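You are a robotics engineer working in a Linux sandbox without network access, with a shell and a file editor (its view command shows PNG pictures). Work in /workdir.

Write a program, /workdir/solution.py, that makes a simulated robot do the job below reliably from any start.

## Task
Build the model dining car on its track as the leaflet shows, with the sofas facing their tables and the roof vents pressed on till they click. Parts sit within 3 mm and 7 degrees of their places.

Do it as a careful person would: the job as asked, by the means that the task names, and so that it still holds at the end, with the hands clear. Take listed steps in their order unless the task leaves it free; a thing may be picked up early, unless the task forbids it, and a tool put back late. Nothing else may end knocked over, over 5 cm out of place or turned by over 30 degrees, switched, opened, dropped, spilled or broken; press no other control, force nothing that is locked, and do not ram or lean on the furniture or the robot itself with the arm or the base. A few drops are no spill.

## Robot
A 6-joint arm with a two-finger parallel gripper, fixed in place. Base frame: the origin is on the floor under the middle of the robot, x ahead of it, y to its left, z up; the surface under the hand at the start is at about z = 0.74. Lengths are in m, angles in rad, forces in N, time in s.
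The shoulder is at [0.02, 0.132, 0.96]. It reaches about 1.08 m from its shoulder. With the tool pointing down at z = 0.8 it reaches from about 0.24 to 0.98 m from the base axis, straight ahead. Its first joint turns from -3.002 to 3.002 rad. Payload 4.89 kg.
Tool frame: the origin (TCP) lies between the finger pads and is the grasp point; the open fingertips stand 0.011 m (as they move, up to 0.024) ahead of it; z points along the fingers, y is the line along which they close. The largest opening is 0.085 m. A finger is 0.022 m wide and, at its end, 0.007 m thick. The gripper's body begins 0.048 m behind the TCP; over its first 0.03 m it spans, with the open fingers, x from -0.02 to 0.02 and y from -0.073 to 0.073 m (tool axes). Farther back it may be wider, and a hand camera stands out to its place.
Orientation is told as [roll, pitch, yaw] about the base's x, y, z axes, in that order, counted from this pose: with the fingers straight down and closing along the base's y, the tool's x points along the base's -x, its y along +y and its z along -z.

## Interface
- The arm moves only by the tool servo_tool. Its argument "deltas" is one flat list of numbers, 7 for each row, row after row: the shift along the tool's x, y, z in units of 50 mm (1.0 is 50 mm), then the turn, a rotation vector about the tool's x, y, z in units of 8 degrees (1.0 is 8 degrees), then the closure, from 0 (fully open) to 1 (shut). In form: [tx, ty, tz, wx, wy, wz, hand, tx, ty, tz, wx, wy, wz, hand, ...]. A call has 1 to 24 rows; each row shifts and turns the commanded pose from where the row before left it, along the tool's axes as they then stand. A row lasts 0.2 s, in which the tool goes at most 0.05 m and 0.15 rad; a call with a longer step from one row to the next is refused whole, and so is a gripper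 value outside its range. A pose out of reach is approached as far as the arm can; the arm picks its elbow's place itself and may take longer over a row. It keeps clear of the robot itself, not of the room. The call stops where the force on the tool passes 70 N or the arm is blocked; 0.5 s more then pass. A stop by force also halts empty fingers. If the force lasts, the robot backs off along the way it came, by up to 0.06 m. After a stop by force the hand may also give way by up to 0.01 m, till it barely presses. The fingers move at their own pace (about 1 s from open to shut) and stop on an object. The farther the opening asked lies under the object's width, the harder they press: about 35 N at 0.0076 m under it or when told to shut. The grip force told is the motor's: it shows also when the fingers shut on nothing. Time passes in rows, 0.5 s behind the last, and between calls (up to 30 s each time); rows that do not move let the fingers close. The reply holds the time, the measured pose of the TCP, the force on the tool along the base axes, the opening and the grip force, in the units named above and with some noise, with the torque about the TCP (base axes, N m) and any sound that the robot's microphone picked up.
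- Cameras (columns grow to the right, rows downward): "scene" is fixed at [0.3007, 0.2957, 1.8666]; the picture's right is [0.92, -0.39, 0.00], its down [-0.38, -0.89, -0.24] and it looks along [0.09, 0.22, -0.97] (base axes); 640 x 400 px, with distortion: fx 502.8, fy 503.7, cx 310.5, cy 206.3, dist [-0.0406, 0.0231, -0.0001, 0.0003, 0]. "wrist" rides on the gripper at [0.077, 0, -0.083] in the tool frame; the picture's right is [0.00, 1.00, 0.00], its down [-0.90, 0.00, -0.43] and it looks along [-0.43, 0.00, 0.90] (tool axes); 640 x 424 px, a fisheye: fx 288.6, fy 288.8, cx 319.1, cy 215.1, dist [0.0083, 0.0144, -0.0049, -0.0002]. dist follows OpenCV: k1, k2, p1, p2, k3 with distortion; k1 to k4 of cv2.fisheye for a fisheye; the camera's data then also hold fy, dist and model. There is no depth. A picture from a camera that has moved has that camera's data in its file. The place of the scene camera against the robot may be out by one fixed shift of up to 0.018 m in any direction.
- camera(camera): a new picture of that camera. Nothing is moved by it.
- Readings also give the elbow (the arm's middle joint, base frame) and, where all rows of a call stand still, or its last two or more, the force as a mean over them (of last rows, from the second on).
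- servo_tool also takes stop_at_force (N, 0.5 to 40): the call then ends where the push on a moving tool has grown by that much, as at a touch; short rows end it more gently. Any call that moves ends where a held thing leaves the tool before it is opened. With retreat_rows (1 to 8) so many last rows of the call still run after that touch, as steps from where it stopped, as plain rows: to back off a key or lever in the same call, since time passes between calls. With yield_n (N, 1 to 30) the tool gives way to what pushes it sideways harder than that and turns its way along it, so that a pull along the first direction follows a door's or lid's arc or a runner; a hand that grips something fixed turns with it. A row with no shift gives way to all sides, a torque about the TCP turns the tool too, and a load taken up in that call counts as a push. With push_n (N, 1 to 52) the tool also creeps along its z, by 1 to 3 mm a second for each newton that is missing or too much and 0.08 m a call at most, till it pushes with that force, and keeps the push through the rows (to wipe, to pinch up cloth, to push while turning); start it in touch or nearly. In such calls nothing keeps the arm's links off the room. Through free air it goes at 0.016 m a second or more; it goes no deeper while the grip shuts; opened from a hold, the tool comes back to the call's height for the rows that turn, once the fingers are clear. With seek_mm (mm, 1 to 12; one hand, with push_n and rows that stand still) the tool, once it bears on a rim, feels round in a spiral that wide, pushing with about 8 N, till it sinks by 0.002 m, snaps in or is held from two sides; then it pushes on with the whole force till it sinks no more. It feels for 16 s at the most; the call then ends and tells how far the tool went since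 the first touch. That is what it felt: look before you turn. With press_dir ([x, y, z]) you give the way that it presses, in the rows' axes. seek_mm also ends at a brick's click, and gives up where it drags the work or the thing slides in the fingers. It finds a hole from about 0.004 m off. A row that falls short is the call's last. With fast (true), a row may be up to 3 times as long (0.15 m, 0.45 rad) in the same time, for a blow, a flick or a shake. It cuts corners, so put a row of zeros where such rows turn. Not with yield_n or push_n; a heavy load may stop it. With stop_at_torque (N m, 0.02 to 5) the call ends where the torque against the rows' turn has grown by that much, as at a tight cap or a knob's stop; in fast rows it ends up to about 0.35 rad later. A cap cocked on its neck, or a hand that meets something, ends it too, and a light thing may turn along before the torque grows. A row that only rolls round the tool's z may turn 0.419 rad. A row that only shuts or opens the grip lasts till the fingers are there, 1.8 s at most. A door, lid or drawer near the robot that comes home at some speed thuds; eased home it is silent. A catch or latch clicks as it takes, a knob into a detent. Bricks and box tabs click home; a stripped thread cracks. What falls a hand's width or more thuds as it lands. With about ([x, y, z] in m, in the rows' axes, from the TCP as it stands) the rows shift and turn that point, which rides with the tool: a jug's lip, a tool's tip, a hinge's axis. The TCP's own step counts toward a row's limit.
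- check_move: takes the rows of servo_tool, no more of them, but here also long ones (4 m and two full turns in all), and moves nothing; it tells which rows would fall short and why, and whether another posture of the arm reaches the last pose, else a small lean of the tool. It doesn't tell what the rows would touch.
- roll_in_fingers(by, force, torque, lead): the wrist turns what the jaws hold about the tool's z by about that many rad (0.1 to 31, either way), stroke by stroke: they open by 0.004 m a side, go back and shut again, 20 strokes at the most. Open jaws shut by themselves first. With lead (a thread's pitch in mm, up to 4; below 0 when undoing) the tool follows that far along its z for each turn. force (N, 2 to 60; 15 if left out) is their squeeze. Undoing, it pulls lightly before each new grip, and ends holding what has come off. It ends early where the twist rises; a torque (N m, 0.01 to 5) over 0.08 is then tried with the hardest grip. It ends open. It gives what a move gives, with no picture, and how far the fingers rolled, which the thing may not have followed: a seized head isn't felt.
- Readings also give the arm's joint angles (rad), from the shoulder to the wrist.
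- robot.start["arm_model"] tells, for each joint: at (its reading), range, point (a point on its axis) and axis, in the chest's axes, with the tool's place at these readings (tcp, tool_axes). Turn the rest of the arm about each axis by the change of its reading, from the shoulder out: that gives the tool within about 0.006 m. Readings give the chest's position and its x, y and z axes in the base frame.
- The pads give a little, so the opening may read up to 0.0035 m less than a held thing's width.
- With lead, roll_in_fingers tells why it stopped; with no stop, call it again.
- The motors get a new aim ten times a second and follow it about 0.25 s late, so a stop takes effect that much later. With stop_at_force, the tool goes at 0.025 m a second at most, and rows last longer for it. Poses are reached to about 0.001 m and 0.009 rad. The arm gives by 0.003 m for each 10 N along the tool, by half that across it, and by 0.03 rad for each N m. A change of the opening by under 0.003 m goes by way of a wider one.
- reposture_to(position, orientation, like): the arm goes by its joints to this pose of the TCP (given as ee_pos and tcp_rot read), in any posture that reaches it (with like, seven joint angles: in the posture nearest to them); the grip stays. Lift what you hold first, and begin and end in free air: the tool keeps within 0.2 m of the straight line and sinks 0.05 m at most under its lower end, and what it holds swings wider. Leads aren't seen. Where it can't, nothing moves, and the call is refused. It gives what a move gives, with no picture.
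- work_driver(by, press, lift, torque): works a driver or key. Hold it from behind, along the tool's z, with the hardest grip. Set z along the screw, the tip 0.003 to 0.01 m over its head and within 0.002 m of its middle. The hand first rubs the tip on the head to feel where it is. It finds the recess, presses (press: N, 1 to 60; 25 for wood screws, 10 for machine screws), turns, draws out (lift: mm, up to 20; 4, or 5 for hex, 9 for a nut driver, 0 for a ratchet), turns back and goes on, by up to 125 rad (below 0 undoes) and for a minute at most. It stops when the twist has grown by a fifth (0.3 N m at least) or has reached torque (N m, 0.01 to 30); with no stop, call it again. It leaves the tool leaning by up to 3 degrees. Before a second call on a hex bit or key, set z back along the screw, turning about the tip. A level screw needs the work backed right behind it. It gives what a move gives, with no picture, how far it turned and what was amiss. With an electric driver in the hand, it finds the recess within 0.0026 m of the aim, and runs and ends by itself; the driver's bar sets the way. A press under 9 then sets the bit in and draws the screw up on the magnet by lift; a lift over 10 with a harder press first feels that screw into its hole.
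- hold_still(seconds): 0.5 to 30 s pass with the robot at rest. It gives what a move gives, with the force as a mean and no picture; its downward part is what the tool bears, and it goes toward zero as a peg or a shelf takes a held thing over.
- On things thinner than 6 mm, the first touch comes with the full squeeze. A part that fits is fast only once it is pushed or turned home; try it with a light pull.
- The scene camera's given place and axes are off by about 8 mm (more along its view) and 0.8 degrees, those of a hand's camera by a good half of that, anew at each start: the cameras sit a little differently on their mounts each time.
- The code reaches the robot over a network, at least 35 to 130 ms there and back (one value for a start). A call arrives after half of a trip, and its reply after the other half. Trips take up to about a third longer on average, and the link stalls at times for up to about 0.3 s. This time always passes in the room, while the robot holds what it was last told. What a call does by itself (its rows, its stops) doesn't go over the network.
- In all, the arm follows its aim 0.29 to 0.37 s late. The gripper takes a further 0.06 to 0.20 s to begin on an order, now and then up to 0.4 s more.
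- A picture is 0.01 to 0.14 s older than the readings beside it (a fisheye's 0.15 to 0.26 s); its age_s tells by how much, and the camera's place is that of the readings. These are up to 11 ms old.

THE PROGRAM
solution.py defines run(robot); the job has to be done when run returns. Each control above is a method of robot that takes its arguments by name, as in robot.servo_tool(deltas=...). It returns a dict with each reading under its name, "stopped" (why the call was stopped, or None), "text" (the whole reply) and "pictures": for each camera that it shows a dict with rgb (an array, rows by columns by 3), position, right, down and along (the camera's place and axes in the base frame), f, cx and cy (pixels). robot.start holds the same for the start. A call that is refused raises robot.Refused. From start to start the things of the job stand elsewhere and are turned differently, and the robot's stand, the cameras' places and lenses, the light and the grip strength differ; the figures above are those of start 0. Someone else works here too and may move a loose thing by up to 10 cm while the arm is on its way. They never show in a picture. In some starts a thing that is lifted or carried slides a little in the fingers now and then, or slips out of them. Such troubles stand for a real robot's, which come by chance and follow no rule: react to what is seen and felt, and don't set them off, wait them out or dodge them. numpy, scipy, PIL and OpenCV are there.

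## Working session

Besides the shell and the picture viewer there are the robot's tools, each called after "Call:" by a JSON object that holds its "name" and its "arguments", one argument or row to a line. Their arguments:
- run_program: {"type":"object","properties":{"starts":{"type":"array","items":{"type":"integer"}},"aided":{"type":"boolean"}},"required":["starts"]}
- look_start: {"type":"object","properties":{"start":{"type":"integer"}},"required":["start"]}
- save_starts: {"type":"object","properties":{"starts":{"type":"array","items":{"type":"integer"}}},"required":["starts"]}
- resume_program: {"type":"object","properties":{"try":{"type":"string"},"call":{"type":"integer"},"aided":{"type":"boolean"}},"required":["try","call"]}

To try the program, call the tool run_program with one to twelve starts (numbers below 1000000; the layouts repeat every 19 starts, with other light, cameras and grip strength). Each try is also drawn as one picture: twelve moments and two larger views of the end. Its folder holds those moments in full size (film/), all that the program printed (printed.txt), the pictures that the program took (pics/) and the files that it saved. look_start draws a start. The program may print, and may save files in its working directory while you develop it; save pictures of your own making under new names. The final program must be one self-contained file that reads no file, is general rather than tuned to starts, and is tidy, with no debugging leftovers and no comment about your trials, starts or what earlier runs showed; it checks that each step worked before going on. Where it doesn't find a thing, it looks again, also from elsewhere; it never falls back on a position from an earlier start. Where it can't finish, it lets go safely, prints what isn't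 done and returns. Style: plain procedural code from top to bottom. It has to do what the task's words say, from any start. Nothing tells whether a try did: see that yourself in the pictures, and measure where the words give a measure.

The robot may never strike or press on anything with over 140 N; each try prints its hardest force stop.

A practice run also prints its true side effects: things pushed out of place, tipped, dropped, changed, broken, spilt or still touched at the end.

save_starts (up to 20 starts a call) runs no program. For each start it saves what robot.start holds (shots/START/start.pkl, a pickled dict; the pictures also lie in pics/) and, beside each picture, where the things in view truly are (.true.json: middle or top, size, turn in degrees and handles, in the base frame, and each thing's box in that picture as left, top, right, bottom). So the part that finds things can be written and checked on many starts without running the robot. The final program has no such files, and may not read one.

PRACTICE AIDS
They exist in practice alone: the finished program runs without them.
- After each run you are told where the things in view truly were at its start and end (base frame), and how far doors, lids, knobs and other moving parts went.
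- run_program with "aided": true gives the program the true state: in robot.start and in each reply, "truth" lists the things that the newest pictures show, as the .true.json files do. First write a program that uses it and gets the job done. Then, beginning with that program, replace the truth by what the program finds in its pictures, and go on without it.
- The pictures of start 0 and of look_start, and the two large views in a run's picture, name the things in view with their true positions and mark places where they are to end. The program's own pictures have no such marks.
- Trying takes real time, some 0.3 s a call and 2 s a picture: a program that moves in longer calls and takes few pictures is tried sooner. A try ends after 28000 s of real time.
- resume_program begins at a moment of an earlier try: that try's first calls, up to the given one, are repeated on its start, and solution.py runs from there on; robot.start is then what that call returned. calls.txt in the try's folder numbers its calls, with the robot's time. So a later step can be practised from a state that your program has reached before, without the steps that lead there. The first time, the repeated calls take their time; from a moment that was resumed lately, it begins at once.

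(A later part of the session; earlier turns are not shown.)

```bash
cd /workdir; ls; ls dev dev/src; wc -l dev/src/*; cat dev/make.sh; cat dev/brief.sh
```

```text
__pycache__
dev
pics
runs
shots
solution.py
start0
dev:
P1.pkl
P2.pkl
P3.pkl
brief.sh
bund.py
cam.py
ed.py
g1.py
g2.py
g3.py
g4.py
g5.py
lay.pkl
lay.py
leafmos.py
make.sh
off.py
src
src_024
src_v1
t10.py
t11.py
t3.py
t4.py
t5.py
t6.py
t7.py
t8.py
t9.py
t_grip.py
t_grip2.py
t_l2.py
t_loc.py
t_ref.py
t_wall.py
t_wall2.py
things0.pkl
v1.py
v2.py
x1.py
xlib.py

dev/src:
a_shapes.py
b_vision.py
c_motion.py
d_survey.py
d_tumbled.py
e_grasp.py
f_build.py
y_main.py
z_debug.py
  207 dev/src/a_shapes.py
  250 dev/src/b_vision.py
  206 dev/src/c_motion.py
  207 dev/src/d_survey.py
  173 dev/src/d_tumbled.py
  357 dev/src/e_grasp.py
  189 dev/src/f_build.py
   53 dev/src/y_main.py
  135 dev/src/z_debug.py
 1777 total
#!/bin/bash
# make.sh | make.sh final | make.sh resume RUN FILE ; DROPS="lambda r: [..]" for test drops
cd /workdir/dev/src
if [ "$1" = final ]; then cat [a-y]*.py > /workdir/solution.py; else cat [a-z]*.py > /workdir/solution.py; fi
if [ "$1" = resume ]; then python - "$2" "$3" <<'P'
import sys,pickle,zlib,base64
d=pickle.load(open(f'/workdir/runs/{sys.argv[1]}/{sys.argv[2]}.pkl','rb')); d.pop('shot',0); d.pop('truth',0); d.setdefault('n',100)
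open('/workdir/solution.py','a').write('RESUME = %r\n'%base64.b64encode(zlib.compress(pickle.dumps(d))))
print('resume at call',d['calls'])
P
fi
if [ -n "$DROPS" ]; then echo "DROPS = $DROPS" >> /workdir/solution.py; fi
python -m py_compile /workdir/solution.py && wc -l /workdir/solution.py
#!/bin/bash
# brief.sh RUN FROMSTEP [n]: the log without the fine print
sed -n "/step $2 /,\$p" /workdir/runs/$1/log.txt | grep -v "^\[[0-9 s]*\]     \|^    \|\] car p\|\] p[0-9]* .*s$\|force on the tool changed" | sed 's/np.float64//; s/array//g; s/; the commanded.*//' | cut -c1-190 | head -${3:-40}
```

```bash
cd /workdir; cat dev/src/a_shapes.py dev/src/c_motion.py
```

```text
"""Build the model dining car on its track, part by part, as the leaflet shows.

Lengths are in millimetres and poses are 4 x 4 matrices in the base frame. The dict
`cell` holds the robot, its last reading and the things found on the table. Parts are
found by colour and outline in the hand camera's pictures, then measured by fitting the
edges of their shapes.
"""
from functools import lru_cache
from itertools import product

import cv2
import numpy as np
from scipy.spatial import ConvexHull, cKDTree
from scipy.spatial.transform import Rotation


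# ---------------------------------------------------------------- poses

def rigid(shift=(0, 0, 0), turn=(0, 0, 0)):
    pose = np.eye(4)
    pose[:3, :3] = Rotation.from_rotvec(turn).as_matrix()
    pose[:3, 3] = shift
    return pose


def at(x=0.0, y=0.0, z=0.0, yaw=0.0):
    return rigid((x, y, z), (0, 0, yaw))


def apply(pose, points):
    return np.asarray(points, float) @ pose[:3, :3].T + pose[:3, 3]


def inverse(pose):
    return np.linalg.inv(pose)


def turn_of(pose):
    return Rotation.from_matrix(pose[:3, :3]).as_rotvec()


def heading(vector):
    return np.arctan2(vector[1], vector[0])


def wrap(angle):
    return (angle + np.pi) % (2 * np.pi) - np.pi


def tool_pose(position, yaw, tilt=0.0):
    """The tool with its camera facing along yaw and its fingers tilted that way."""
    return at(*position, yaw) @ rigid(turn=(0, np.pi - tilt, 0))


def yaw_and_tilt(tool):
    return heading(tool[:3, 1]) - np.pi / 2, np.arctan2(-tool[2, 0], -tool[2, 2])


# ---------------------------------------------------------------- shapes

def solid(colour, corners):
    """A convex solid: its corners, faces and edges with the normals on both sides."""
    corners = np.array(corners, float)
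    hull = ConvexHull(corners)
    normals = hull.equations[:, :3]
    edges = np.array([(face[k - 1], face[k - 2], i, j)
                      for i, face in enumerate(hull.simplices)
                      for k, j in enumerate(hull.neighbors[i])
                      if j > i and normals[i] @ normals[j] < 0.9999])
    return dict(colour=colour, corners=corners, triangles=corners[hull.simplices],
                planes=np.unique(hull.equations.round(6), axis=0),
                ends=corners[edges[:, :2]], normals=normals[edges[:, 2:]])


def block(colour, length, width, bottom, top, x=0.0, y=0.0, bevel=0.0):
    half = np.array([length, width, top - bottom]) / 2
    signs = np.array([(i, j, k) for i in (-1, 1) for j in (-1, 1) for k in (-1, 1)])
    corners = np.vstack([signs * (half - bevel * (1 - axis)) for axis in np.eye(3)])
    return solid(colour, np.unique(corners, axis=0) + (x, y, (top + bottom) / 2))


def turned(colour, profile, x=0.0):
    angles = np.arange(20) * np.pi / 10
    return solid(colour, [(x + r * np.cos(a), r * np.sin(a), z) for r, z in profile for a in angles])


def sheet(height):
    """The leaflet up to this height; it leans back by 30 degrees."""
    return solid(WHITE, [(210 * s, y + 0.577 * z, z) for s in BOTH for y in (0, 4) for z in (0, height)])


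def surface_points(solids, spacing):
    points = []
    for a, b, c in np.vstack([part['triangles'] for part in solids]):
        n = int(max(np.linalg.norm(b - a), np.linalg.norm(c - a)) / spacing * 1.5) + 1
        u, v = np.mgrid[:n + 1, :n + 1].reshape(2, -1, 1) / n
        points.append((a + u * (b - a) + v * (c - a))[(u + v)[:, 0] < 1.001])
    points = np.vstack(points)
    return points[np.unique((points // spacing), axis=0, return_index=True)[1]]


def wall(y=0.0, z=0.0):
    """A window wall: its two rails, its end panels and the pillars between its windows."""
    pieces = [(261.6, 42.5, 49.6, 0), (261.6, 0, 20, 0),
              *((length, 0, 49.6, x * s) for length, x in ((25.6, 118), (21, 28.5)) for s in BOTH)]
    return [block(PURPLE, length, 4.15, z + bottom, z + top, x, y, 0.55) for length, bottom, top, x in pieces]


def rack(*slots):
    """The rack with walls in these of its slots."""
    base = block(TAN, 279.7, 83.9, 0, RACK_TOP)
    return shape([TAN, BROWN, PURPLE], [RED], [base, *(part for y in slots for part in wall(y, RACK_Z))],
                 outline=[base, *(block(PURPLE, 262, 4, RACK_Z, 56, y=y) for y in slots)])


def shape(main, others, solids, outline=None):
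    """A thing that stands on z = 0: its main and other colours, its solids, and those it is found by."""
    corners = np.vstack([part['corners'] for part in solids])
    radius = np.hypot(corners[:, 0], corners[:, 1]).max()
    return dict(main=main, colours=main + others, solids=solids, outline=outline or solids,
                corners=corners, radius=radius, height=corners[:, 2].max(),
                cloud=np.vstack([corners, surface_points(solids, 3 + radius / 50)]))


HIDDEN, GREEN, DARK, GREY, WHITE, TAN, BROWN, BLUE, PURPLE, BRASS, RED = range(11)
BOTH = (1, -1)
PIN_X, ROD_X, SLOT_X, SLOT_Y = 112, 137.5, 5.7, 23.55
RACK_Y, RACK_Z, RACK_TOP = 25, 6, 19.4

SHAPES = dict(
    track=shape([BROWN], [TAN, BRASS, GREY, WHITE], [
        block(BROWN, 349.6, 89.3, 0, 17.2, bevel=2.3),
        *(block(TAN, 7.8, 57.8, 16, 17.8, x=18 * i) for i in range(-9, 10)),
        *(block(GREY, 339.5, 3.2, 17.5, 20.9, y=17.5 * s) for s in BOTH),
        *(block(BRASS, 19.6, 11.8, 15, 32.9, x=PIN_X * s, bevel=1.2) for s in BOTH)]),
    bogie=shape([DARK], [GREY, BRASS], [
        block(DARK, 65.7, 45.8, 19.7, 21.8),
        block(DARK, 65.5, 28.6, 4.4, 21),
        *(block(DARK, 59.5, 2, 8.1, 21, y=21.5 * s) for s in BOTH),
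        turned(BRASS, [(3.9, 21), (3.9, 28.5), (2.3, 30.2)])]),
    floor=shape([TAN], [BROWN, BRASS], [
        block(TAN, 299.6, 57.7, 0, 9.8),
        *(block(BROWN, 4.8, 17.7, 8, 14.9, x=x, bevel=1) for x in (-98, -72, -46, 0, 46, 72, 98)),
        *(block(BROWN, 5.8, 33.7, 8, 15.1, x=ROD_X * s, bevel=1) for s in BOTH),
        *(block(DARK, 9.4, 9.4, 9, 9.82, x=PIN_X * s) for s in BOTH),
        *(turned(BRASS, [(2.9, 9), (2.9, 81.2), (1.7, 83)], x=ROD_X * s) for s in BOTH)]),
    counter=shape([RED], [BRASS, BROWN], [
        block(RED, 21.6, 35.7, 0, 23.9, bevel=0.55), block(DARK, 5.8, 18.8, -0.02, 1),
        turned(BRASS, [(5.9, 23), (5.9, 34.9), (2.5, 38.5)])]),
    table=shape([WHITE], [GREY], [
        block(WHITE, 23.7, 35.7, 19.3, 21.3, bevel=0.7),
        block(WHITE, 11.7, 33.6, 0, 20), block(DARK, 5.8, 18.8, -0.02, 1)]),
    sofa=shape([BLUE], [], [
        block(BLUE, 17.9, 35.8, 0, 13.1, bevel=0.7), block(DARK, 5.8, 18.8, -0.02, 1),
        block(BLUE, 5.5, 35.4, 10, 28.8, x=-5.95, bevel=1)]),
    end=shape([PURPLE], [DARK, GREY], [
        block(PURPLE, 18.1, 57.8, 0, 49.9, x=-3.35),
        block(PURPLE, 24.8, 41.9, 0, 49.9),
        *(block(PURPLE, 24.8, 2.8, 0, 49.9, y=27.5 * s) for s in BOTH),
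        block(DARK, 7, 7, 49, 49.92), block(DARK, 7, 35, -0.02, 1),
        block(DARK, 5, 24.4, 2.4, 44, x=-14)]),
    wall=shape([PURPLE], [], wall()),
    roof=shape([WHITE], [], [
        solid(WHITE, [(152.9 * i, y * j, z) for i in BOTH for j in BOTH
                      for y, z in ((28.75, 0), (28.75, 8.1), (22.5, 12.4), (10.5, 14.75))]),
        *(turned(DARK, [(3.9, 14), (3.9, 14.77)], x=ROD_X * s) for s in BOTH)]),
    vent=shape([BRASS], [TAN], [turned(BRASS, [(8.55, 0), (8.55, 10.65), (3.9, 14.9)])]),
    rack=rack(RACK_Y, -RACK_Y), empty_rack=rack(),
    leaflet=shape([WHITE], [GREY, TAN, BROWN, PURPLE, RED, BLUE], [sheet(257), block(WHITE, 420, 150, 0, 4, y=75)],
                  outline=[sheet(110)]),
)


def finger_reach(gap):
    """How far the fingertips stand ahead of the TCP at this opening."""
    return np.sqrt(57.15 ** 2 - (gap / 2 - 5.5) ** 2) - 32.85


@lru_cache
def hand_solids(gap):
    """Fingers, links, body, camera and wrist in the tool frame."""
    inner, tip = gap / 2, finger_reach(gap)
    pad = [(11, inner, tip), (11, inner + 7.5, tip), (11, inner, tip - 38), (11, inner + 10, tip - 38)]
    knuckle = [(9, inner + 12, tip - 10), (14, inner + 1, tip - 38), (14, inner + 31, tip - 46),
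               (14, inner + 31, tip - 56), (14, inner + 1, tip - 56)]
    links = [(20, inner + 2, tip - 39), (20, inner + 14, tip - 39), (14, inner + 31, tip - 50),
             (14, 64 + inner / 6, -60), (14, 64 + inner / 6, -90), (20, 5, -90), (20, 5, -70)]
    return [*(solid(DARK, [(x * i, y * s, z) for x, y, z in outline for i in BOTH])
              for outline in (pad, knuckle, links) for s in BOTH),
            block(DARK, 76, 90, -150, -63), block(DARK, 60, 50, -125, -74, x=68),
            block(DARK, 100, 100, -300, -150)]


def cast(solids, eye, rays):
    """For each ray, the first hit as a multiple of its length, with the colour and normal there."""
    depth, colour, normal = np.full(len(rays), np.inf), np.full(len(rays), HIDDEN), np.zeros_like(rays)
    for part in solids:
        planes = part['planes']
        slope = rays @ planes[:, :3].T
        crossing = -(planes[:, :3] @ eye + planes[:, 3]) / np.where(slope == 0, 1e-12, slope)
        entering = np.where(slope < 0, crossing, -np.inf)
        enter, leave = entering.max(1), np.where(slope < 0, np.inf, crossing).min(1)
        hit = (enter > 0) & (enter < leave) & (enter < depth)
        depth[hit], colour[hit], normal[hit] = enter[hit], part['colour'], planes[entering[hit].argmax(1), :3]
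    return depth, colour, normal


# ---------------------------------------------------------------- the arm's reach

ARM_AXIS, SHOULDER_HEIGHT, FULL_STRETCH = np.array([60.0, 0.0]), 960, 811


def wrist_joints(tool):
    """Where the wrist's three joints are, from the hand back, for this pose of the tool."""
    last = apply(tool, (0, 0, -242))
    outward = last[:2] - ARM_AXIS
    swing = heading(outward) - np.arcsin(min(134 / np.linalg.norm(outward), 1))
    aside = np.array([-np.sin(swing), np.cos(swing), 0])
    link = np.cross(aside, tool[:3, 2])
    middle = last + 100 * link / np.linalg.norm(link)
    return np.array([last, middle, middle - 134 * aside])


def stretch(tool):
    return np.linalg.norm(wrist_joints(tool)[2] - (*ARM_AXIS, SHOULDER_HEIGHT))


def last_joint(tool):
    last, middle, _ = wrist_joints(tool)
    return -heading((middle - last) @ tool[:3, :3])


def neutral_yaw(position):
    """The yaw at which the last joint stands about in the middle of its range."""
    return heading(position) - 0.2


def reachable(cell, tool):
    """Whether the arm gets there with its wrist well over the things on the table."""
    joints = wrist_joints(tool)
    return (165 < stretch(tool) < FULL_STRETCH and abs(last_joint(tool)) < 2.85
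            and joints[:, 2].min() > cell['table'] + 125 and np.hypot(*joints[0, :2]) > 290)


# ---------------------------------------------------------------- moving

class Mishap(Exception):
    """A step went wrong, and may be tried again."""


class Unfinished(Exception):
    """The job can't go on."""


def forget(cell, thing):
    cell['things'] = [other for other in cell['things'] if other is not thing]


def lose(cell, thing):
    """Note that the part has to be looked for afresh, however it lies, near where it last was."""
    forget(cell, thing)
    cell['lost'] = thing['pose']


def note_reading(cell, reply):
    tool = at(*np.array(reply['ee_pos']) * 1000 + cell['reading offset'])
    tool[:3, :3] = Rotation.from_euler('xyz', reply['tcp_rot']).as_matrix() @ np.diag([-1, 1, -1])
    cell.update(tool=tool, aim=tool, gap=reply['finger_gap'] * 1000, moment=np.array(reply['moment']),
                force=np.array(reply.get('mean force') or reply['wrist_force']))
    cell['sounds'] += str(reply.get('heard', ''))
    if held := cell['held']:
        held['pose'] = tool @ held['in hand']
        if cell['gap'] < 0.4 * held['gap']:
            cell['held'] = None
            lose(cell, held)
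            raise Mishap('it slipped out of the fingers')


def line(start, goal, step=40.0):
    """Poses from start to goal, turning the way that the last joint allows."""
    yaws = []
    for pose in (start, goal):
        about = neutral_yaw(pose[:3, 3]) - last_joint(pose)
        yaws.append(about + wrap(yaw_and_tilt(pose)[0] - about))
    spin, shift = yaws[1] - yaws[0], goal[:3, 3] - start[:3, 3]
    rest = turn_of(inverse(at(yaw=spin) @ start) @ goal)
    turn = abs(spin) + np.linalg.norm(rest)
    count = int(max(np.linalg.norm(shift) / step, turn / np.clip(step / 240, 0.04, 0.12))) + 1
    return [at(*start[:3, 3] + share * shift, share * spin) @ rigid(turn=turn_of(start)) @ rigid(turn=share * rest)
            for share in np.arange(1, count + 1) / count]


def follow(cell, poses, rest=2, **options):
    """Go through the poses and rest for some rows; False if the arm was stopped or fell short.

    The joints move in coarse steps, so the tool ends up to a millimetre beside its aim.
    That much is mostly let be: chasing it would only make the tool jump about.
    """
    poses = poses + poses[-1:] * rest
    for first in range(0, len(poses), 24):
        leg = poses[first:first + 24]
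        steps = [inverse(before) @ after for before, after in zip([cell['aim'], *leg], leg)]
        rows = [[*step[:3, 3] / 50, *turn_of(step) / np.radians(8), cell['closure']] for step in steps]
        reply = cell['robot'].servo_tool(deltas=np.ravel(rows).tolist(), **options)
        note_reading(cell, reply)
        if 'left the tool' in str(reply['stopped']):
            note_reading(cell, cell['robot'].hold_still(seconds=1.5))
        lag = inverse(cell['tool']) @ leg[-1]
        if reply['stopped'] or np.linalg.norm(lag[:3, 3]) > 9 or np.linalg.norm(turn_of(lag)) > 0.028:
            return False
        cell['aim'] = cell['tool'] @ rigid(0.75 * lag[:3, 3].clip(-0.8, 0.8), 0.75 * turn_of(lag).clip(-0.005, 0.005))
    return True


def move_to(cell, goal, step=40.0, **options):
    return follow(cell, line(cell['aim'], goal, step), **options)


def move_up(cell, height, step=10.0, **options):
    return move_to(cell, at(z=height) @ cell['aim'], step, **options)


def offset(pose, goal, span):
    """How far points up to span along the x axis are from their places: level and in height."""
    points = [(span * s, 0, 0) for s in BOTH]
    gaps = apply(pose, points) - apply(goal, points)
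    return np.hypot(gaps[:, 0], gaps[:, 1]).max(), abs(gaps[:, 2]).max()


def settle(cell, goal, tolerance, span=30, tries=4):
    """Correct the tool's pose till it is at the goal."""
    for _ in range(tries):
        level, height = offset(cell['tool'], goal, span)
        if level < tolerance and height < tolerance + span / 150:
            break
        move_to(cell, goal, step=5)


def set_opening(cell, gap):
    cell['closure'] = float(np.clip(1 - gap / 85.3, 0, 1))
    follow(cell, [cell['aim']], rest=0)


def obstacle_points(cell):
    clouds = [apply(thing['pose'], SHAPES[thing['kind']]['cloud'])
              for thing in cell['things'] if thing is not cell['held']]
    return np.vstack([np.zeros((1, 3)), *clouds])


def distance_to(solids, pose, points):
    """About the least distance from the points to the solids, up to 30 mm; negative inside."""
    local, least = apply(inverse(pose), points[np.hypot(*(points[:, :2] - pose[:2, 3]).T) < 300]), 30.0
    for part in solids:
        close = ((local > part['corners'].min(0) - 30) & (local < part['corners'].max(0) + 30)).all(1)
        if close.any():
            least = min(least, (local[close] @ part['planes'][:, :3].T + part['planes'][:, 3]).max(1).min())
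    return least


def map_squares(points):
    return tuple(np.clip(points[:, :2] / 5 + 300, 0, 599).astype(int).T)


def safe_heights(cell):
    """For each 5 mm square of the table, the height above which the hand and its load may pass."""
    points = obstacle_points(cell)
    heights = np.full((600, 600), cell['table'] + 45, np.float32)
    np.maximum.at(heights, map_squares(points), points[:, 2])
    return cv2.dilate(heights, cv2.getStructuringElement(cv2.MORPH_ELLIPSE, (7, 7))) + 13


def travel(cell, goal):
    """Go up, across and down to the goal, as low as is safely clear, and slowly with a part in hand."""
    held, heights = cell['held'], safe_heights(cell)
    step, body = (20 if held else 32), surface_points(hand_solids(cell['gap']), 12)
    if held:
        body = np.vstack([body, apply(held['in hand'], SHAPES[held['kind']]['cloud'])])
    across = np.array([cell['aim'], *line(cell['aim'], goal, step)])
    for _ in range(3):
        for pose in across:
            pose[:2, 3] *= 1 - max(stretch(pose) - FULL_STRETCH, 0) / np.hypot(*pose[:2, 3])
            points = apply(pose, body)
            pose[2, 3] += max((heights[map_squares(points)] - points[:, 2]).max(), 0)
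        z = across[:, 2, 3]
        across[:, 2, 3] = np.minimum(np.maximum.accumulate(z), np.maximum.accumulate(z[::-1])[::-1])
    corners = [cell['aim'], *across, goal]
    way = [pose for start, end in zip(corners, corners[1:]) for pose in line(start, end, 1.45 * step)]
    if not follow(cell, way):
        raise Mishap('the arm did not get to where it had to go')
    settle(cell, goal, 1.5, tries=2)


def photograph(cell):
    return prepare_picture(cell, cell['robot'].camera(camera='wrist')['pictures']['wrist'])


def look_from(cell, views):
    """Take a picture, with the hand open, from the first of the views that is free and in reach."""
    hand, points = hand_solids(85), obstacle_points(cell)
    for view in views:
        if reachable(cell, view) and distance_to(hand, view, points) > 12:
            travel(cell, view)
            if cell['closure'] > 0.01:
                set_opening(cell, 85)
            return photograph(cell)
    return None


def views_of(point, distance, yaws, tilts=(0.0, 0.35, 0.65)):
    return [tool_pose(point, yaw, tilt) @ at(z=-distance - back)
            for back in (0, 50, 120) for tilt in tilts for yaw in yaws]
```

```bash
cd /workdir; cat dev/src/e_grasp.py
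```

```text
# ---------------------------------------------------------------- choosing a grip

# The ways to pinch a part: along which of its axes, the width there and the middle of that width.
PINCHES = dict(bogie=[(1, 46, 0), (0, 66, 0)], floor=[(1, 58, 0), (0, 6, ROD_X), (0, 6, -ROD_X)],
               counter=[(1, 36, 0), (0, 22, 0), (2, 38.5, 19.2)], table=[(1, 36, 0), (0, 24, 0), (2, 21.3, 10.6)],
               sofa=[(1, 36, 0), (0, 18, 0), (2, 29, 14.4)], end=[(1, 58, 0), (0, 29, -2), (2, 50, 25)],
               wall=[(1, 4, 0)], roof=[(1, 58, 0)], vent=[(1, 17, 0)])
# To be fitted into the car, a part is pinched across from above: the heights over its foot
# that the fingertips may then have, and how far off its middle they may be.
TIP_HEIGHTS = dict(bogie=(9, 14), floor=(2,), counter=(6, 14), table=(7, 14), sofa=(3, 8), end=(30, 38),
                   wall=(31,), roof=(2,), vent=(2.5,))
SHIFTS = dict(floor=(0, 20, -20, 40, -40), roof=(0, 20, -20, 40, -40), wall=(0, 28, -28, 56, -56), vent=(0,))


def twins_of(kind, pose):
    """The poses in which the part looks just the same."""
    turns = dict(sofa=1, end=1, vent=12).get(kind, 2)
    return [pose @ at(yaw=2 * np.pi * k / turns) for k in range(turns)]


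def grip_of(pose, tool, width, cost, rest=None, way=None, spares=(11, 7)):
    """A grip on a part that lies in this pose, with the tool's pose on the part and the width pinched.

    The fingers come in at the first pose of way, wider by one of the spares, and go along it as they shut.
    A grip with a rest only serves to lay the part down elsewhere, that way up.
    """
    return dict(pose=pose, tool=tool, width=width, cost=cost, rest=rest, way=way or [tool], spares=spares)


def fitting_grips(cell, thing, seat):
    """The grips in which the part can go straight into its seat."""
    kind, track, width = thing['kind'], cell['track']['pose'], PINCHES[thing['kind']][0][1]
    outward = apply(inverse(track), seat[:3, 3])[0] * track[:3, 0]
    grips = []
    for pose, side, (i, height), (j, shift) in product(
            twins_of(kind, thing['pose']), (0, np.pi), enumerate(TIP_HEIGHTS[kind]),
            enumerate(SHIFTS.get(kind, (0, 5, -5)))):
        tool = tool_pose((shift, 0, height + finger_reach(width)), side)
        if pose[2, 2] > 0.88 and reachable(cell, seat @ tool):
            camera_inside = (seat @ tool)[:3, 0] @ outward < -20
            grips.append(grip_of(pose, tool, width, 2 * i + 3 * j + 3 * camera_inside))
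    return grips


def resting_pose(kind, pose, axis):
    """How to lay down a part that is pinched along this axis: upright if it can be, else on a side."""
    up = pose[2, :3] * (np.arange(3) != axis)
    side = abs(up[:2]).argmax() if axis == 2 else 1 - axis
    turn = np.zeros(3)
    if axis == 2 or up[2] < -0.35:
        turn = np.cross(np.copysign(np.eye(3)[side], up[side]), (0, 0, np.pi / 2))
    corners = apply(rigid(turn=turn), SHAPES[kind]['corners'])
    return rigid(-np.append((corners.min(0) + corners.max(0))[:2] / 2, corners[:, 2].min()), turn)


def shifting_grips(thing):
    """The grips, with slanted fingers too, in which the part can be laid down elsewhere and set upright."""
    kind, grips = thing['kind'], []
    cloud = SHAPES[kind]['cloud']
    skews = (0, 0.22, -0.22, 0.44, -0.44) if SHAPES[kind]['radius'] < 50 else (0,)
    upright_vent = kind == 'vent' and abs(thing['pose'][2, 2]) > 0.99
    for pose, (axis, width, middle) in product(twins_of(kind, thing['pose'])[:6 if upright_vent else 1], PINCHES[kind]):
        if abs(pose[2, axis]) > 0.45:
            continue
        rest, across = resting_pose(kind, pose, axis), np.eye(3)[axis]
        up = pose[2, :3] * (1 - across) / np.linalg.norm(pose[2, :3] * (1 - across))
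        level = np.eye(4)
        level[:3, :3] = np.c_[np.cross(across, up), across, up]
        points = apply(inverse(level), cloud)
        level = level @ at(points[:, 0].mean(), middle, points[:, 2].min())
        for side, tilt in product((0, np.pi), np.arange(-1.05, 0.6, 0.2625)):
            slant = tool_pose((0, 0, 0), side, tilt)
            if not -1.1 < yaw_and_tilt(rest @ level @ slant)[1] < 0.6:
                continue
            for height, shift in product((2, 6, 12, 20, 30, 55), (0, 4, -4, 9, -9, 20, -20, 40, -40)):
                tips = level @ at(x=shift, z=height + 11 * abs(np.sin(tilt))) @ slant
                x, y, z = apply(inverse(tips), cloud).T
                pressed = (abs(x) < 11) & (z < 0) & (z > -36) & (abs(abs(y) - width / 2) < 1.5)
                tool = tips @ at(z=-finger_reach(width))
                depth = min(-z[pressed & (y * s > 0)].min(initial=0) for s in BOTH)
                if depth > 3 and lowest_of(hand_solids(width)[:2], rest @ tool) > 1.5:
                    lever = np.linalg.norm(apply(pose, cloud[pressed].mean(0))[:2] - apply(pose, cloud.mean(0))[:2])
                    cost = 4 * abs(tilt) + max(14 - depth, 0) / 1.5 + np.sqrt(lever) + 40 / pressed.sum()
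                    grips += [grip_of(pose, tool, width, cost + 8 * (axis == 2) + 20 * abs(skew), rest,
                                      [skewed(pose, tool, skew)], np.array([11, 7]) + 30 * abs(skew))
                              for skew in skews]
    return grips


def skewed(pose, tool, skew):
    """The tool's pose on the part, turned about the plumb line; the fingers then turn the part as they shut."""
    tips = apply(tool, (0, 0, 15))
    return rigid(tips, skew * pose[2, :3]) @ at(*-tips) @ tool


def face_up(wall_pose):
    return max(twins_of('wall', wall_pose), key=lambda pose: pose[2, 1])


def flat_grips(wall_pose):
    """The grips across a fallen wall, or across one of its rails, in which it can be laid over an edge of the rack."""
    pose, grips = face_up(wall_pose), []
    for (width, middle, shifts), side, way, depth in product(
            ((49.6, 24.8, (0, 28, 56, 84, 112)), (20, 10, (0, 58, 86)), (7, 46, (0, 58, 86))), (0, np.pi), BOTH, (4, -0.8)):
        face = rigid((0, -2.1, middle), (-np.pi / 2, 0, 0))
        grips += [grip_of(pose, face @ tool_pose((way * shift, 0, finger_reach(width) - depth), side), width,
                          shift / 12 - width / 8 - depth, np.eye(4)) for shift in shifts]
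    return grips if pose[2, 1] > 0.8 else []


def scooping_grips(wall_pose):
    """The grips for a fallen wall with room under its top edge: the fingers raise that edge as they shut.

    Those near its ends only serve to stand it in the rack again.
    """
    pose, edge = face_up(wall_pose), np.array([0, -2.1, 49.6])
    raised = rigid(turn=(min(np.arcsin(pose[2, 2].clip(-1, 1)) - np.pi / 4, 0), 0, 0))
    grips = []
    for side, shift in product((0, np.pi), range(-112, 113, 28)):
        tool = tool_pose((shift, 0, 36.6 + finger_reach(4)), side)
        way = [at(*edge - apply(raised, edge)) @ raised @ at(y=8.4) @ tool, raised @ tool]
        cost, rest = (-30, None) if abs(shift) < 60 else (0, np.eye(4))
        grips.append(grip_of(pose, tool, 4, cost + abs(shift) / 6, rest, way, (23,)))
    return grips if pose[2, 2] > -0.1 and abs(pose[2, 0]) < 0.3 else []


def lowest_of(solids, pose):
    return apply(pose, np.vstack([part['corners'] for part in solids]))[:, 2].min()


def room_for(cell, tool, gap, points):
    """How far the hand stays from the points as it comes in to this pose; 0 if it can't come there."""
    hand, back = hand_solids(gap), tool @ at(z=-45)
    if lowest_of(hand, tool) < cell['table'] + 1.5 or not all(
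            reachable(cell, pose) for pose in (tool, back, at(z=60) @ tool)):
        return 0.0
    room = 30.0
    for pose in (tool, tool @ at(z=-22), back, at(z=25) @ back):
        if room > 1.5:
            room = min(room, distance_to(hand, pose, points))
    return room


def best_grip(cell, grips):
    """The best of the grips that is in reach, has room and has not just failed, with the opening to come in with."""
    points, best = obstacle_points(cell), None
    grips = [grip for grip in grips if not any(
        max(offset(grip['pose'] @ grip['way'][0], tool, 30)) < 4 for tool in cell['failed grips'])]
    for grip in grips:
        grip['cost'] += abs(last_joint(grip['pose'] @ grip['way'][0]))
    for grip in sorted(grips, key=lambda grip: grip['cost']):
        for spare in grip['spares']:
            if best and grip['cost'] > best['cost']:
                return best
            opening = min(grip['width'] + spare, 85)
            room = room_for(cell, grip['pose'] @ grip['way'][0], opening, points)
            cost = grip['cost'] + 2 * max(5 - room, 0)
            if room > 1.5 and (not best or cost < best['cost']):
                best = dict(grip, cost=cost, opening=opening)
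    return best


def under_car(cell, thing):
    """Whether some of the part lies under the car's floor, or nearly."""
    points = apply(thing['pose'], SHAPES[thing['kind']]['cloud'])
    return any((abs(apply(inverse(floor['pose']), points) - (0, 0, -30)) < (158, 34, 37)).all(1).any()
               for floor in things_of(cell, 'floor', True))


def choose_grip(cell, thing, seat):
    """A grip that takes the part straight to its seat, else one to lay it down better with, else None."""
    if grip := best_grip(cell, fitting_grips(cell, thing, seat)):
        return grip
    if thing['kind'] == 'wall':
        may_rise = thing['pose'][2, 2] > 0.7 or not under_car(cell, thing)
        return best_grip(cell, flat_grips(thing['pose']) + scooping_grips(thing['pose']) * bool(may_rise))
    return best_grip(cell, shifting_grips(thing))


# ---------------------------------------------------------------- taking a part and laying it down

def look_at(cell, thing):
    """Look closely at a loose thing; returns it as it now stands, or None if it isn't about there."""
    pose, kind = thing['pose'], thing['kind']
    picture = look_from(cell, views_of(pose[:3, 3], 100 + 0.7 * SHAPES[kind]['radius'],
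                                       heading(pose[:3, 3]) + np.array([0, 0.7, -0.7, 1.4, -1.4])))
    if picture is None:
        return None
    if stands_loose(cell, thing):
        thing.update(identify(cell, picture, kind, *pose[:2, 3]) or {})
    else:
        thing['pose'] = refit(cell, picture, thing)[0]
    update_things(cell, picture)
    return nearest_of(cell, kind, pose)


def find_part(cell, kind, seat):
    """A loose part of this kind, measured from near by; one that has just been lost comes first."""
    last_pose, cell['lost'] = cell['lost'], None
    if last_pose is not None and (thing := locate(cell, kind, last_pose)):
        return thing
    search_table(cell, {kind: 1} if kind in NEEDED else {})
    if thing := nearest_of(cell, kind, seat, np.inf):
        if found := look_at(cell, thing):
            return found
        raise Mishap('it is not where it was')
    for x, y in STATIONS:
        if thing := locate(cell, kind, cell['track']['pose'] @ at(x, y)):
            return thing
    raise Unfinished(f'no {kind} was found')


def pick_up(cell, thing, grip):
    """Go over the part, measure it once more, and take it with this grip."""
    thing['pose'], width = grip['pose'], grip['width']
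    cloud = apply(inverse(grip['tool']), SHAPES[thing['kind']]['cloud'])
    back = at(z=cloud[np.hypot(cloud[:, 0], cloud[:, 1]) < 45, 2].min() - 8 - finger_reach(width))
    set_opening(cell, grip['opening'])
    travel(cell, thing['pose'] @ grip['way'][0] @ back)
    picture = photograph(cell)
    loose = stands_loose(cell, thing)
    pose, quality = fit_edges(cell, [picture], thing, LEVEL, (6, 3, 1.5)) if loose else refit(cell, picture, thing)
    if quality > 0.35 and colour_share(cell, picture, thing)[1] > 0.3:
        thing['pose'], way = pose, [pose @ tool for tool in grip['way']]
        move_to(cell, way[0] @ back)
        if move_to(cell, way[0], step=4, stop_at_force=5):
            settle(cell, way[0], 0.9)
            cell['closure'] = 1.0
            for tool in way[1:]:
                move_to(cell, tool, step=12)
            set_opening(cell, 0)
            if (0.9 if grip['rest'] is None else 0.3) * width - 1 < cell['gap'] < width + grip['spares'][-1] - 4:
                # Shutting squares the part between the pads; what is left of the miss stays.
                miss = inverse(cell['tool']) @ way[-1]
                thing['in hand'] = rigid(miss[:3, 3] * (1, 0, 1), turn_of(miss) * (0, 1, 0)) @ inverse(grip['tool'])
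                thing.update(grip=grip, gap=cell['gap'])
                cell['held'] = thing
                return
            set_opening(cell, grip['opening'])
        cell['failed grips'].append(way[0])
        move_to(cell, cell['aim'] @ back, step=10)
    lose(cell, thing)
    raise Mishap('it could not be taken')


def let_go(cell):
    """Open the fingers a little and draw them back clear of the part."""
    held, cell['held'] = cell['held'], None
    set_opening(cell, held['grip']['width'] + 9)
    move_to(cell, cell['aim'] @ at(z=-55), step=10)


def table_places(cell):
    """Poses in which the held part can lie on the table: first those near by, well in reach and with much room."""
    held, edges, tree = cell['held'], cell['table edges'], cKDTree(obstacle_points(cell)[:, :2])
    rest = np.eye(4) if held['grip']['rest'] is None else held['grip']['rest']
    cloud = SHAPES[held['kind']]['cloud']
    spots = apply(cell['track']['pose'], np.mgrid[-500:500:20, -200:300:20, :1].reshape(3, -1).T)
    costs = np.linalg.norm(spots - held['pose'][:3, 3], axis=1) + 3 * (abs(np.hypot(*spots[:, :2].T) - 630) - 170).clip(0)
    options = []
    for yaw in heading(cell['track']['pose'][:3, 0]) + np.arange(12) * np.pi / 6:
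        outlines = spots[:, None, :2] + apply(at(yaw=yaw) @ rest, cloud[::len(cloud) // 40 + 1])[:, :2]
        on_table = (outlines @ edges[:, :2].T + edges[:, 2] < 0).all((1, 2))
        room = tree.query(outlines, distance_upper_bound=60)[0].min(1).clip(0, 60)
        turn = np.linalg.norm(turn_of(inverse(at(yaw=yaw) @ rest) @ held['pose']))
        options += [(costs[i] - 8 * room[i] + 20 * turn, at(*spots[i], yaw) @ rest)
                    for i in np.flatnonzero(on_table & (room > 8))]
    return [pose for _, pose in sorted(options, key=lambda option: option[0])]


def rack_places(cell):
    """Poses for the held wall: upright in a slot of the rack, or flat on it with its top edge standing out."""
    held, rack_pose = cell['held'], things_of(cell, 'empty_rack', True)[0]['pose']
    if held['grip']['width'] < 5:
        poses = [pose for side in BOTH for pose in twins_of('wall', rack_pose @ at(0, RACK_Y * side, RACK_Z))]
    else:
        edges = [(x, 42 * side, np.pi * (side > 0)) for x in (0, 70, -70) for side in BOTH]
        edges += [(140 * side, 0, side * np.pi / 2) for side in BOTH]
        ledges = [rack_pose @ at(x, y, RACK_TOP, yaw) @ rigid((0, 29.6, 2.1), (np.pi / 2, 0, 0)) for x, y, yaw in edges]
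        poses = [pose for pose in ledges if best_grip(cell, [grip for grip in scooping_grips(pose) if grip['rest'] is None])]
    others = [thing for thing in cell['things'] if thing is not held and thing['kind'] != 'empty_rack']
    points = obstacle_points(dict(cell, things=others))
    return sorted((pose for pose in poses if distance_to(SHAPES['wall']['solids'], pose, points) > 3),
                  key=lambda pose: apart(pose, held['pose']))


def set_down(cell):
    """Lay the held part on a free place of the table, or a wall on the rack."""
    held, points = cell['held'], obstacle_points(cell)
    places, room, lift = (rack_places(cell), 1.5, 6) if held['kind'] == 'wall' else (table_places(cell), 8, 0)
    for tool in (place @ inverse(held['in hand']) for place in places):
        if room_for(cell, at(z=lift) @ tool, held['grip']['width'] + 9, points) > room:
            travel(cell, at(z=20) @ tool)
            move_up(cell, -26, step=1.5, stop_at_force=3)
            let_go(cell)
            lose(cell, held)
            return
    raise Mishap('there is no room to lay it down')


def ways_out(cell, thing, others):
    """Level shifts of the part: first those that give it room without pushing it into the other things."""
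    cloud = apply(thing['pose'], SHAPES[thing['kind']]['cloud'])
    cloud, edges = cloud[::len(cloud) // 150 + 1], cell['table edges']
    others = others[others[:, 2] > cloud[:, 2].min() + 2]
    in_plan, in_space, options = cKDTree(others[:, :2]), cKDTree(others), []
    for angle in np.arange(24) * np.pi / 12:
        brushed = 0.0
        for length in range(10, 90, 10):
            shift = length * np.array([np.cos(angle), np.sin(angle), 0])
            brushed += (in_space.query(cloud + shift)[0] < 4).mean()
            cramped = (50 - in_plan.query((cloud + shift)[:, :2])[0].clip(0, 50)).mean()
            outside = ((cloud + shift)[:, :2] @ edges[:, :2].T + edges[:, 2]).max().clip(0)
            far = max(np.hypot(*(cloud.mean(0) + shift)[:2]) - 800, 0)
            options.append((cramped + 100 * brushed + outside + far / 5 + abs(length - 30) / 10, shift))
    return [shift for _, shift in sorted(options, key=lambda option: option[0])]


def draw_out(cell):
    """Slide the part that has just been taken out from under the car: lifted there, it would tip the car over."""
    held, others = cell['held'], obstacle_points(cell)
    if not under_car(cell, held):
        return
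    for shift in ways_out(cell, held, others):
        hands = [at(*share * shift + (0, 0, 3)) @ cell['aim'] for share in (0.5, 1)]
        if (np.linalg.norm(shift) < 55 and not under_car(cell, dict(held, pose=at(*0.7 * shift) @ held['pose']))
                and all(distance_to(hand_solids(cell['gap']), hand, others) > 1 for hand in hands)):
            move_to(cell, hands[-1], step=3, stop_at_force=5)
            break
    if under_car(cell, held):
        cell['failed grips'].append(cell['aim'])
        let_go(cell)
        lose(cell, held)
        raise Mishap('it is still under the car')


def drag_clear(cell, thing):
    """Press the shut fingers on a part that offers no grip, and drag it to where it has more room."""
    lose(cell, thing)
    others, cloud = obstacle_points(cell), apply(thing['pose'], SHAPES[thing['kind']]['cloud'])
    shift, middle, options = ways_out(cell, thing, others)[0], cloud.mean(0), []
    for spot, yaw, tilt in product(cloud[::len(cloud) // 25 + 1], np.arange(12) * np.pi / 6, (0, 0.3, -0.3, -0.6)):
        top = cloud[np.hypot(*(cloud - spot)[:, :2].T) < 12, 2].max() + 11 * abs(np.sin(tilt))
        tool = tool_pose((*spot[:2], top), yaw, tilt) @ at(z=-finger_reach(0))
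        options.append((np.hypot(*(spot - middle)[:2]) + 30 * abs(tilt) + abs(last_joint(tool)), tool))
    for _, tool in sorted(options, key=lambda option: option[0]):
        if all(room_for(cell, at(*share * shift) @ tool, 0, others) > 3 for share in (0, 0.5, 1)):
            set_opening(cell, 0)
            travel(cell, tool @ at(z=-15))
            move_to(cell, tool @ at(z=6), step=2, stop_at_force=3)
            follow(cell, line(cell['aim'], at(*shift) @ cell['aim'], 3), push_n=4, stop_at_force=15)
            move_to(cell, cell['tool'] @ at(z=-45), step=10)
            cell['lost'] = at(*shift) @ thing['pose']
            return
    raise Mishap('there is no way to get at it')
```

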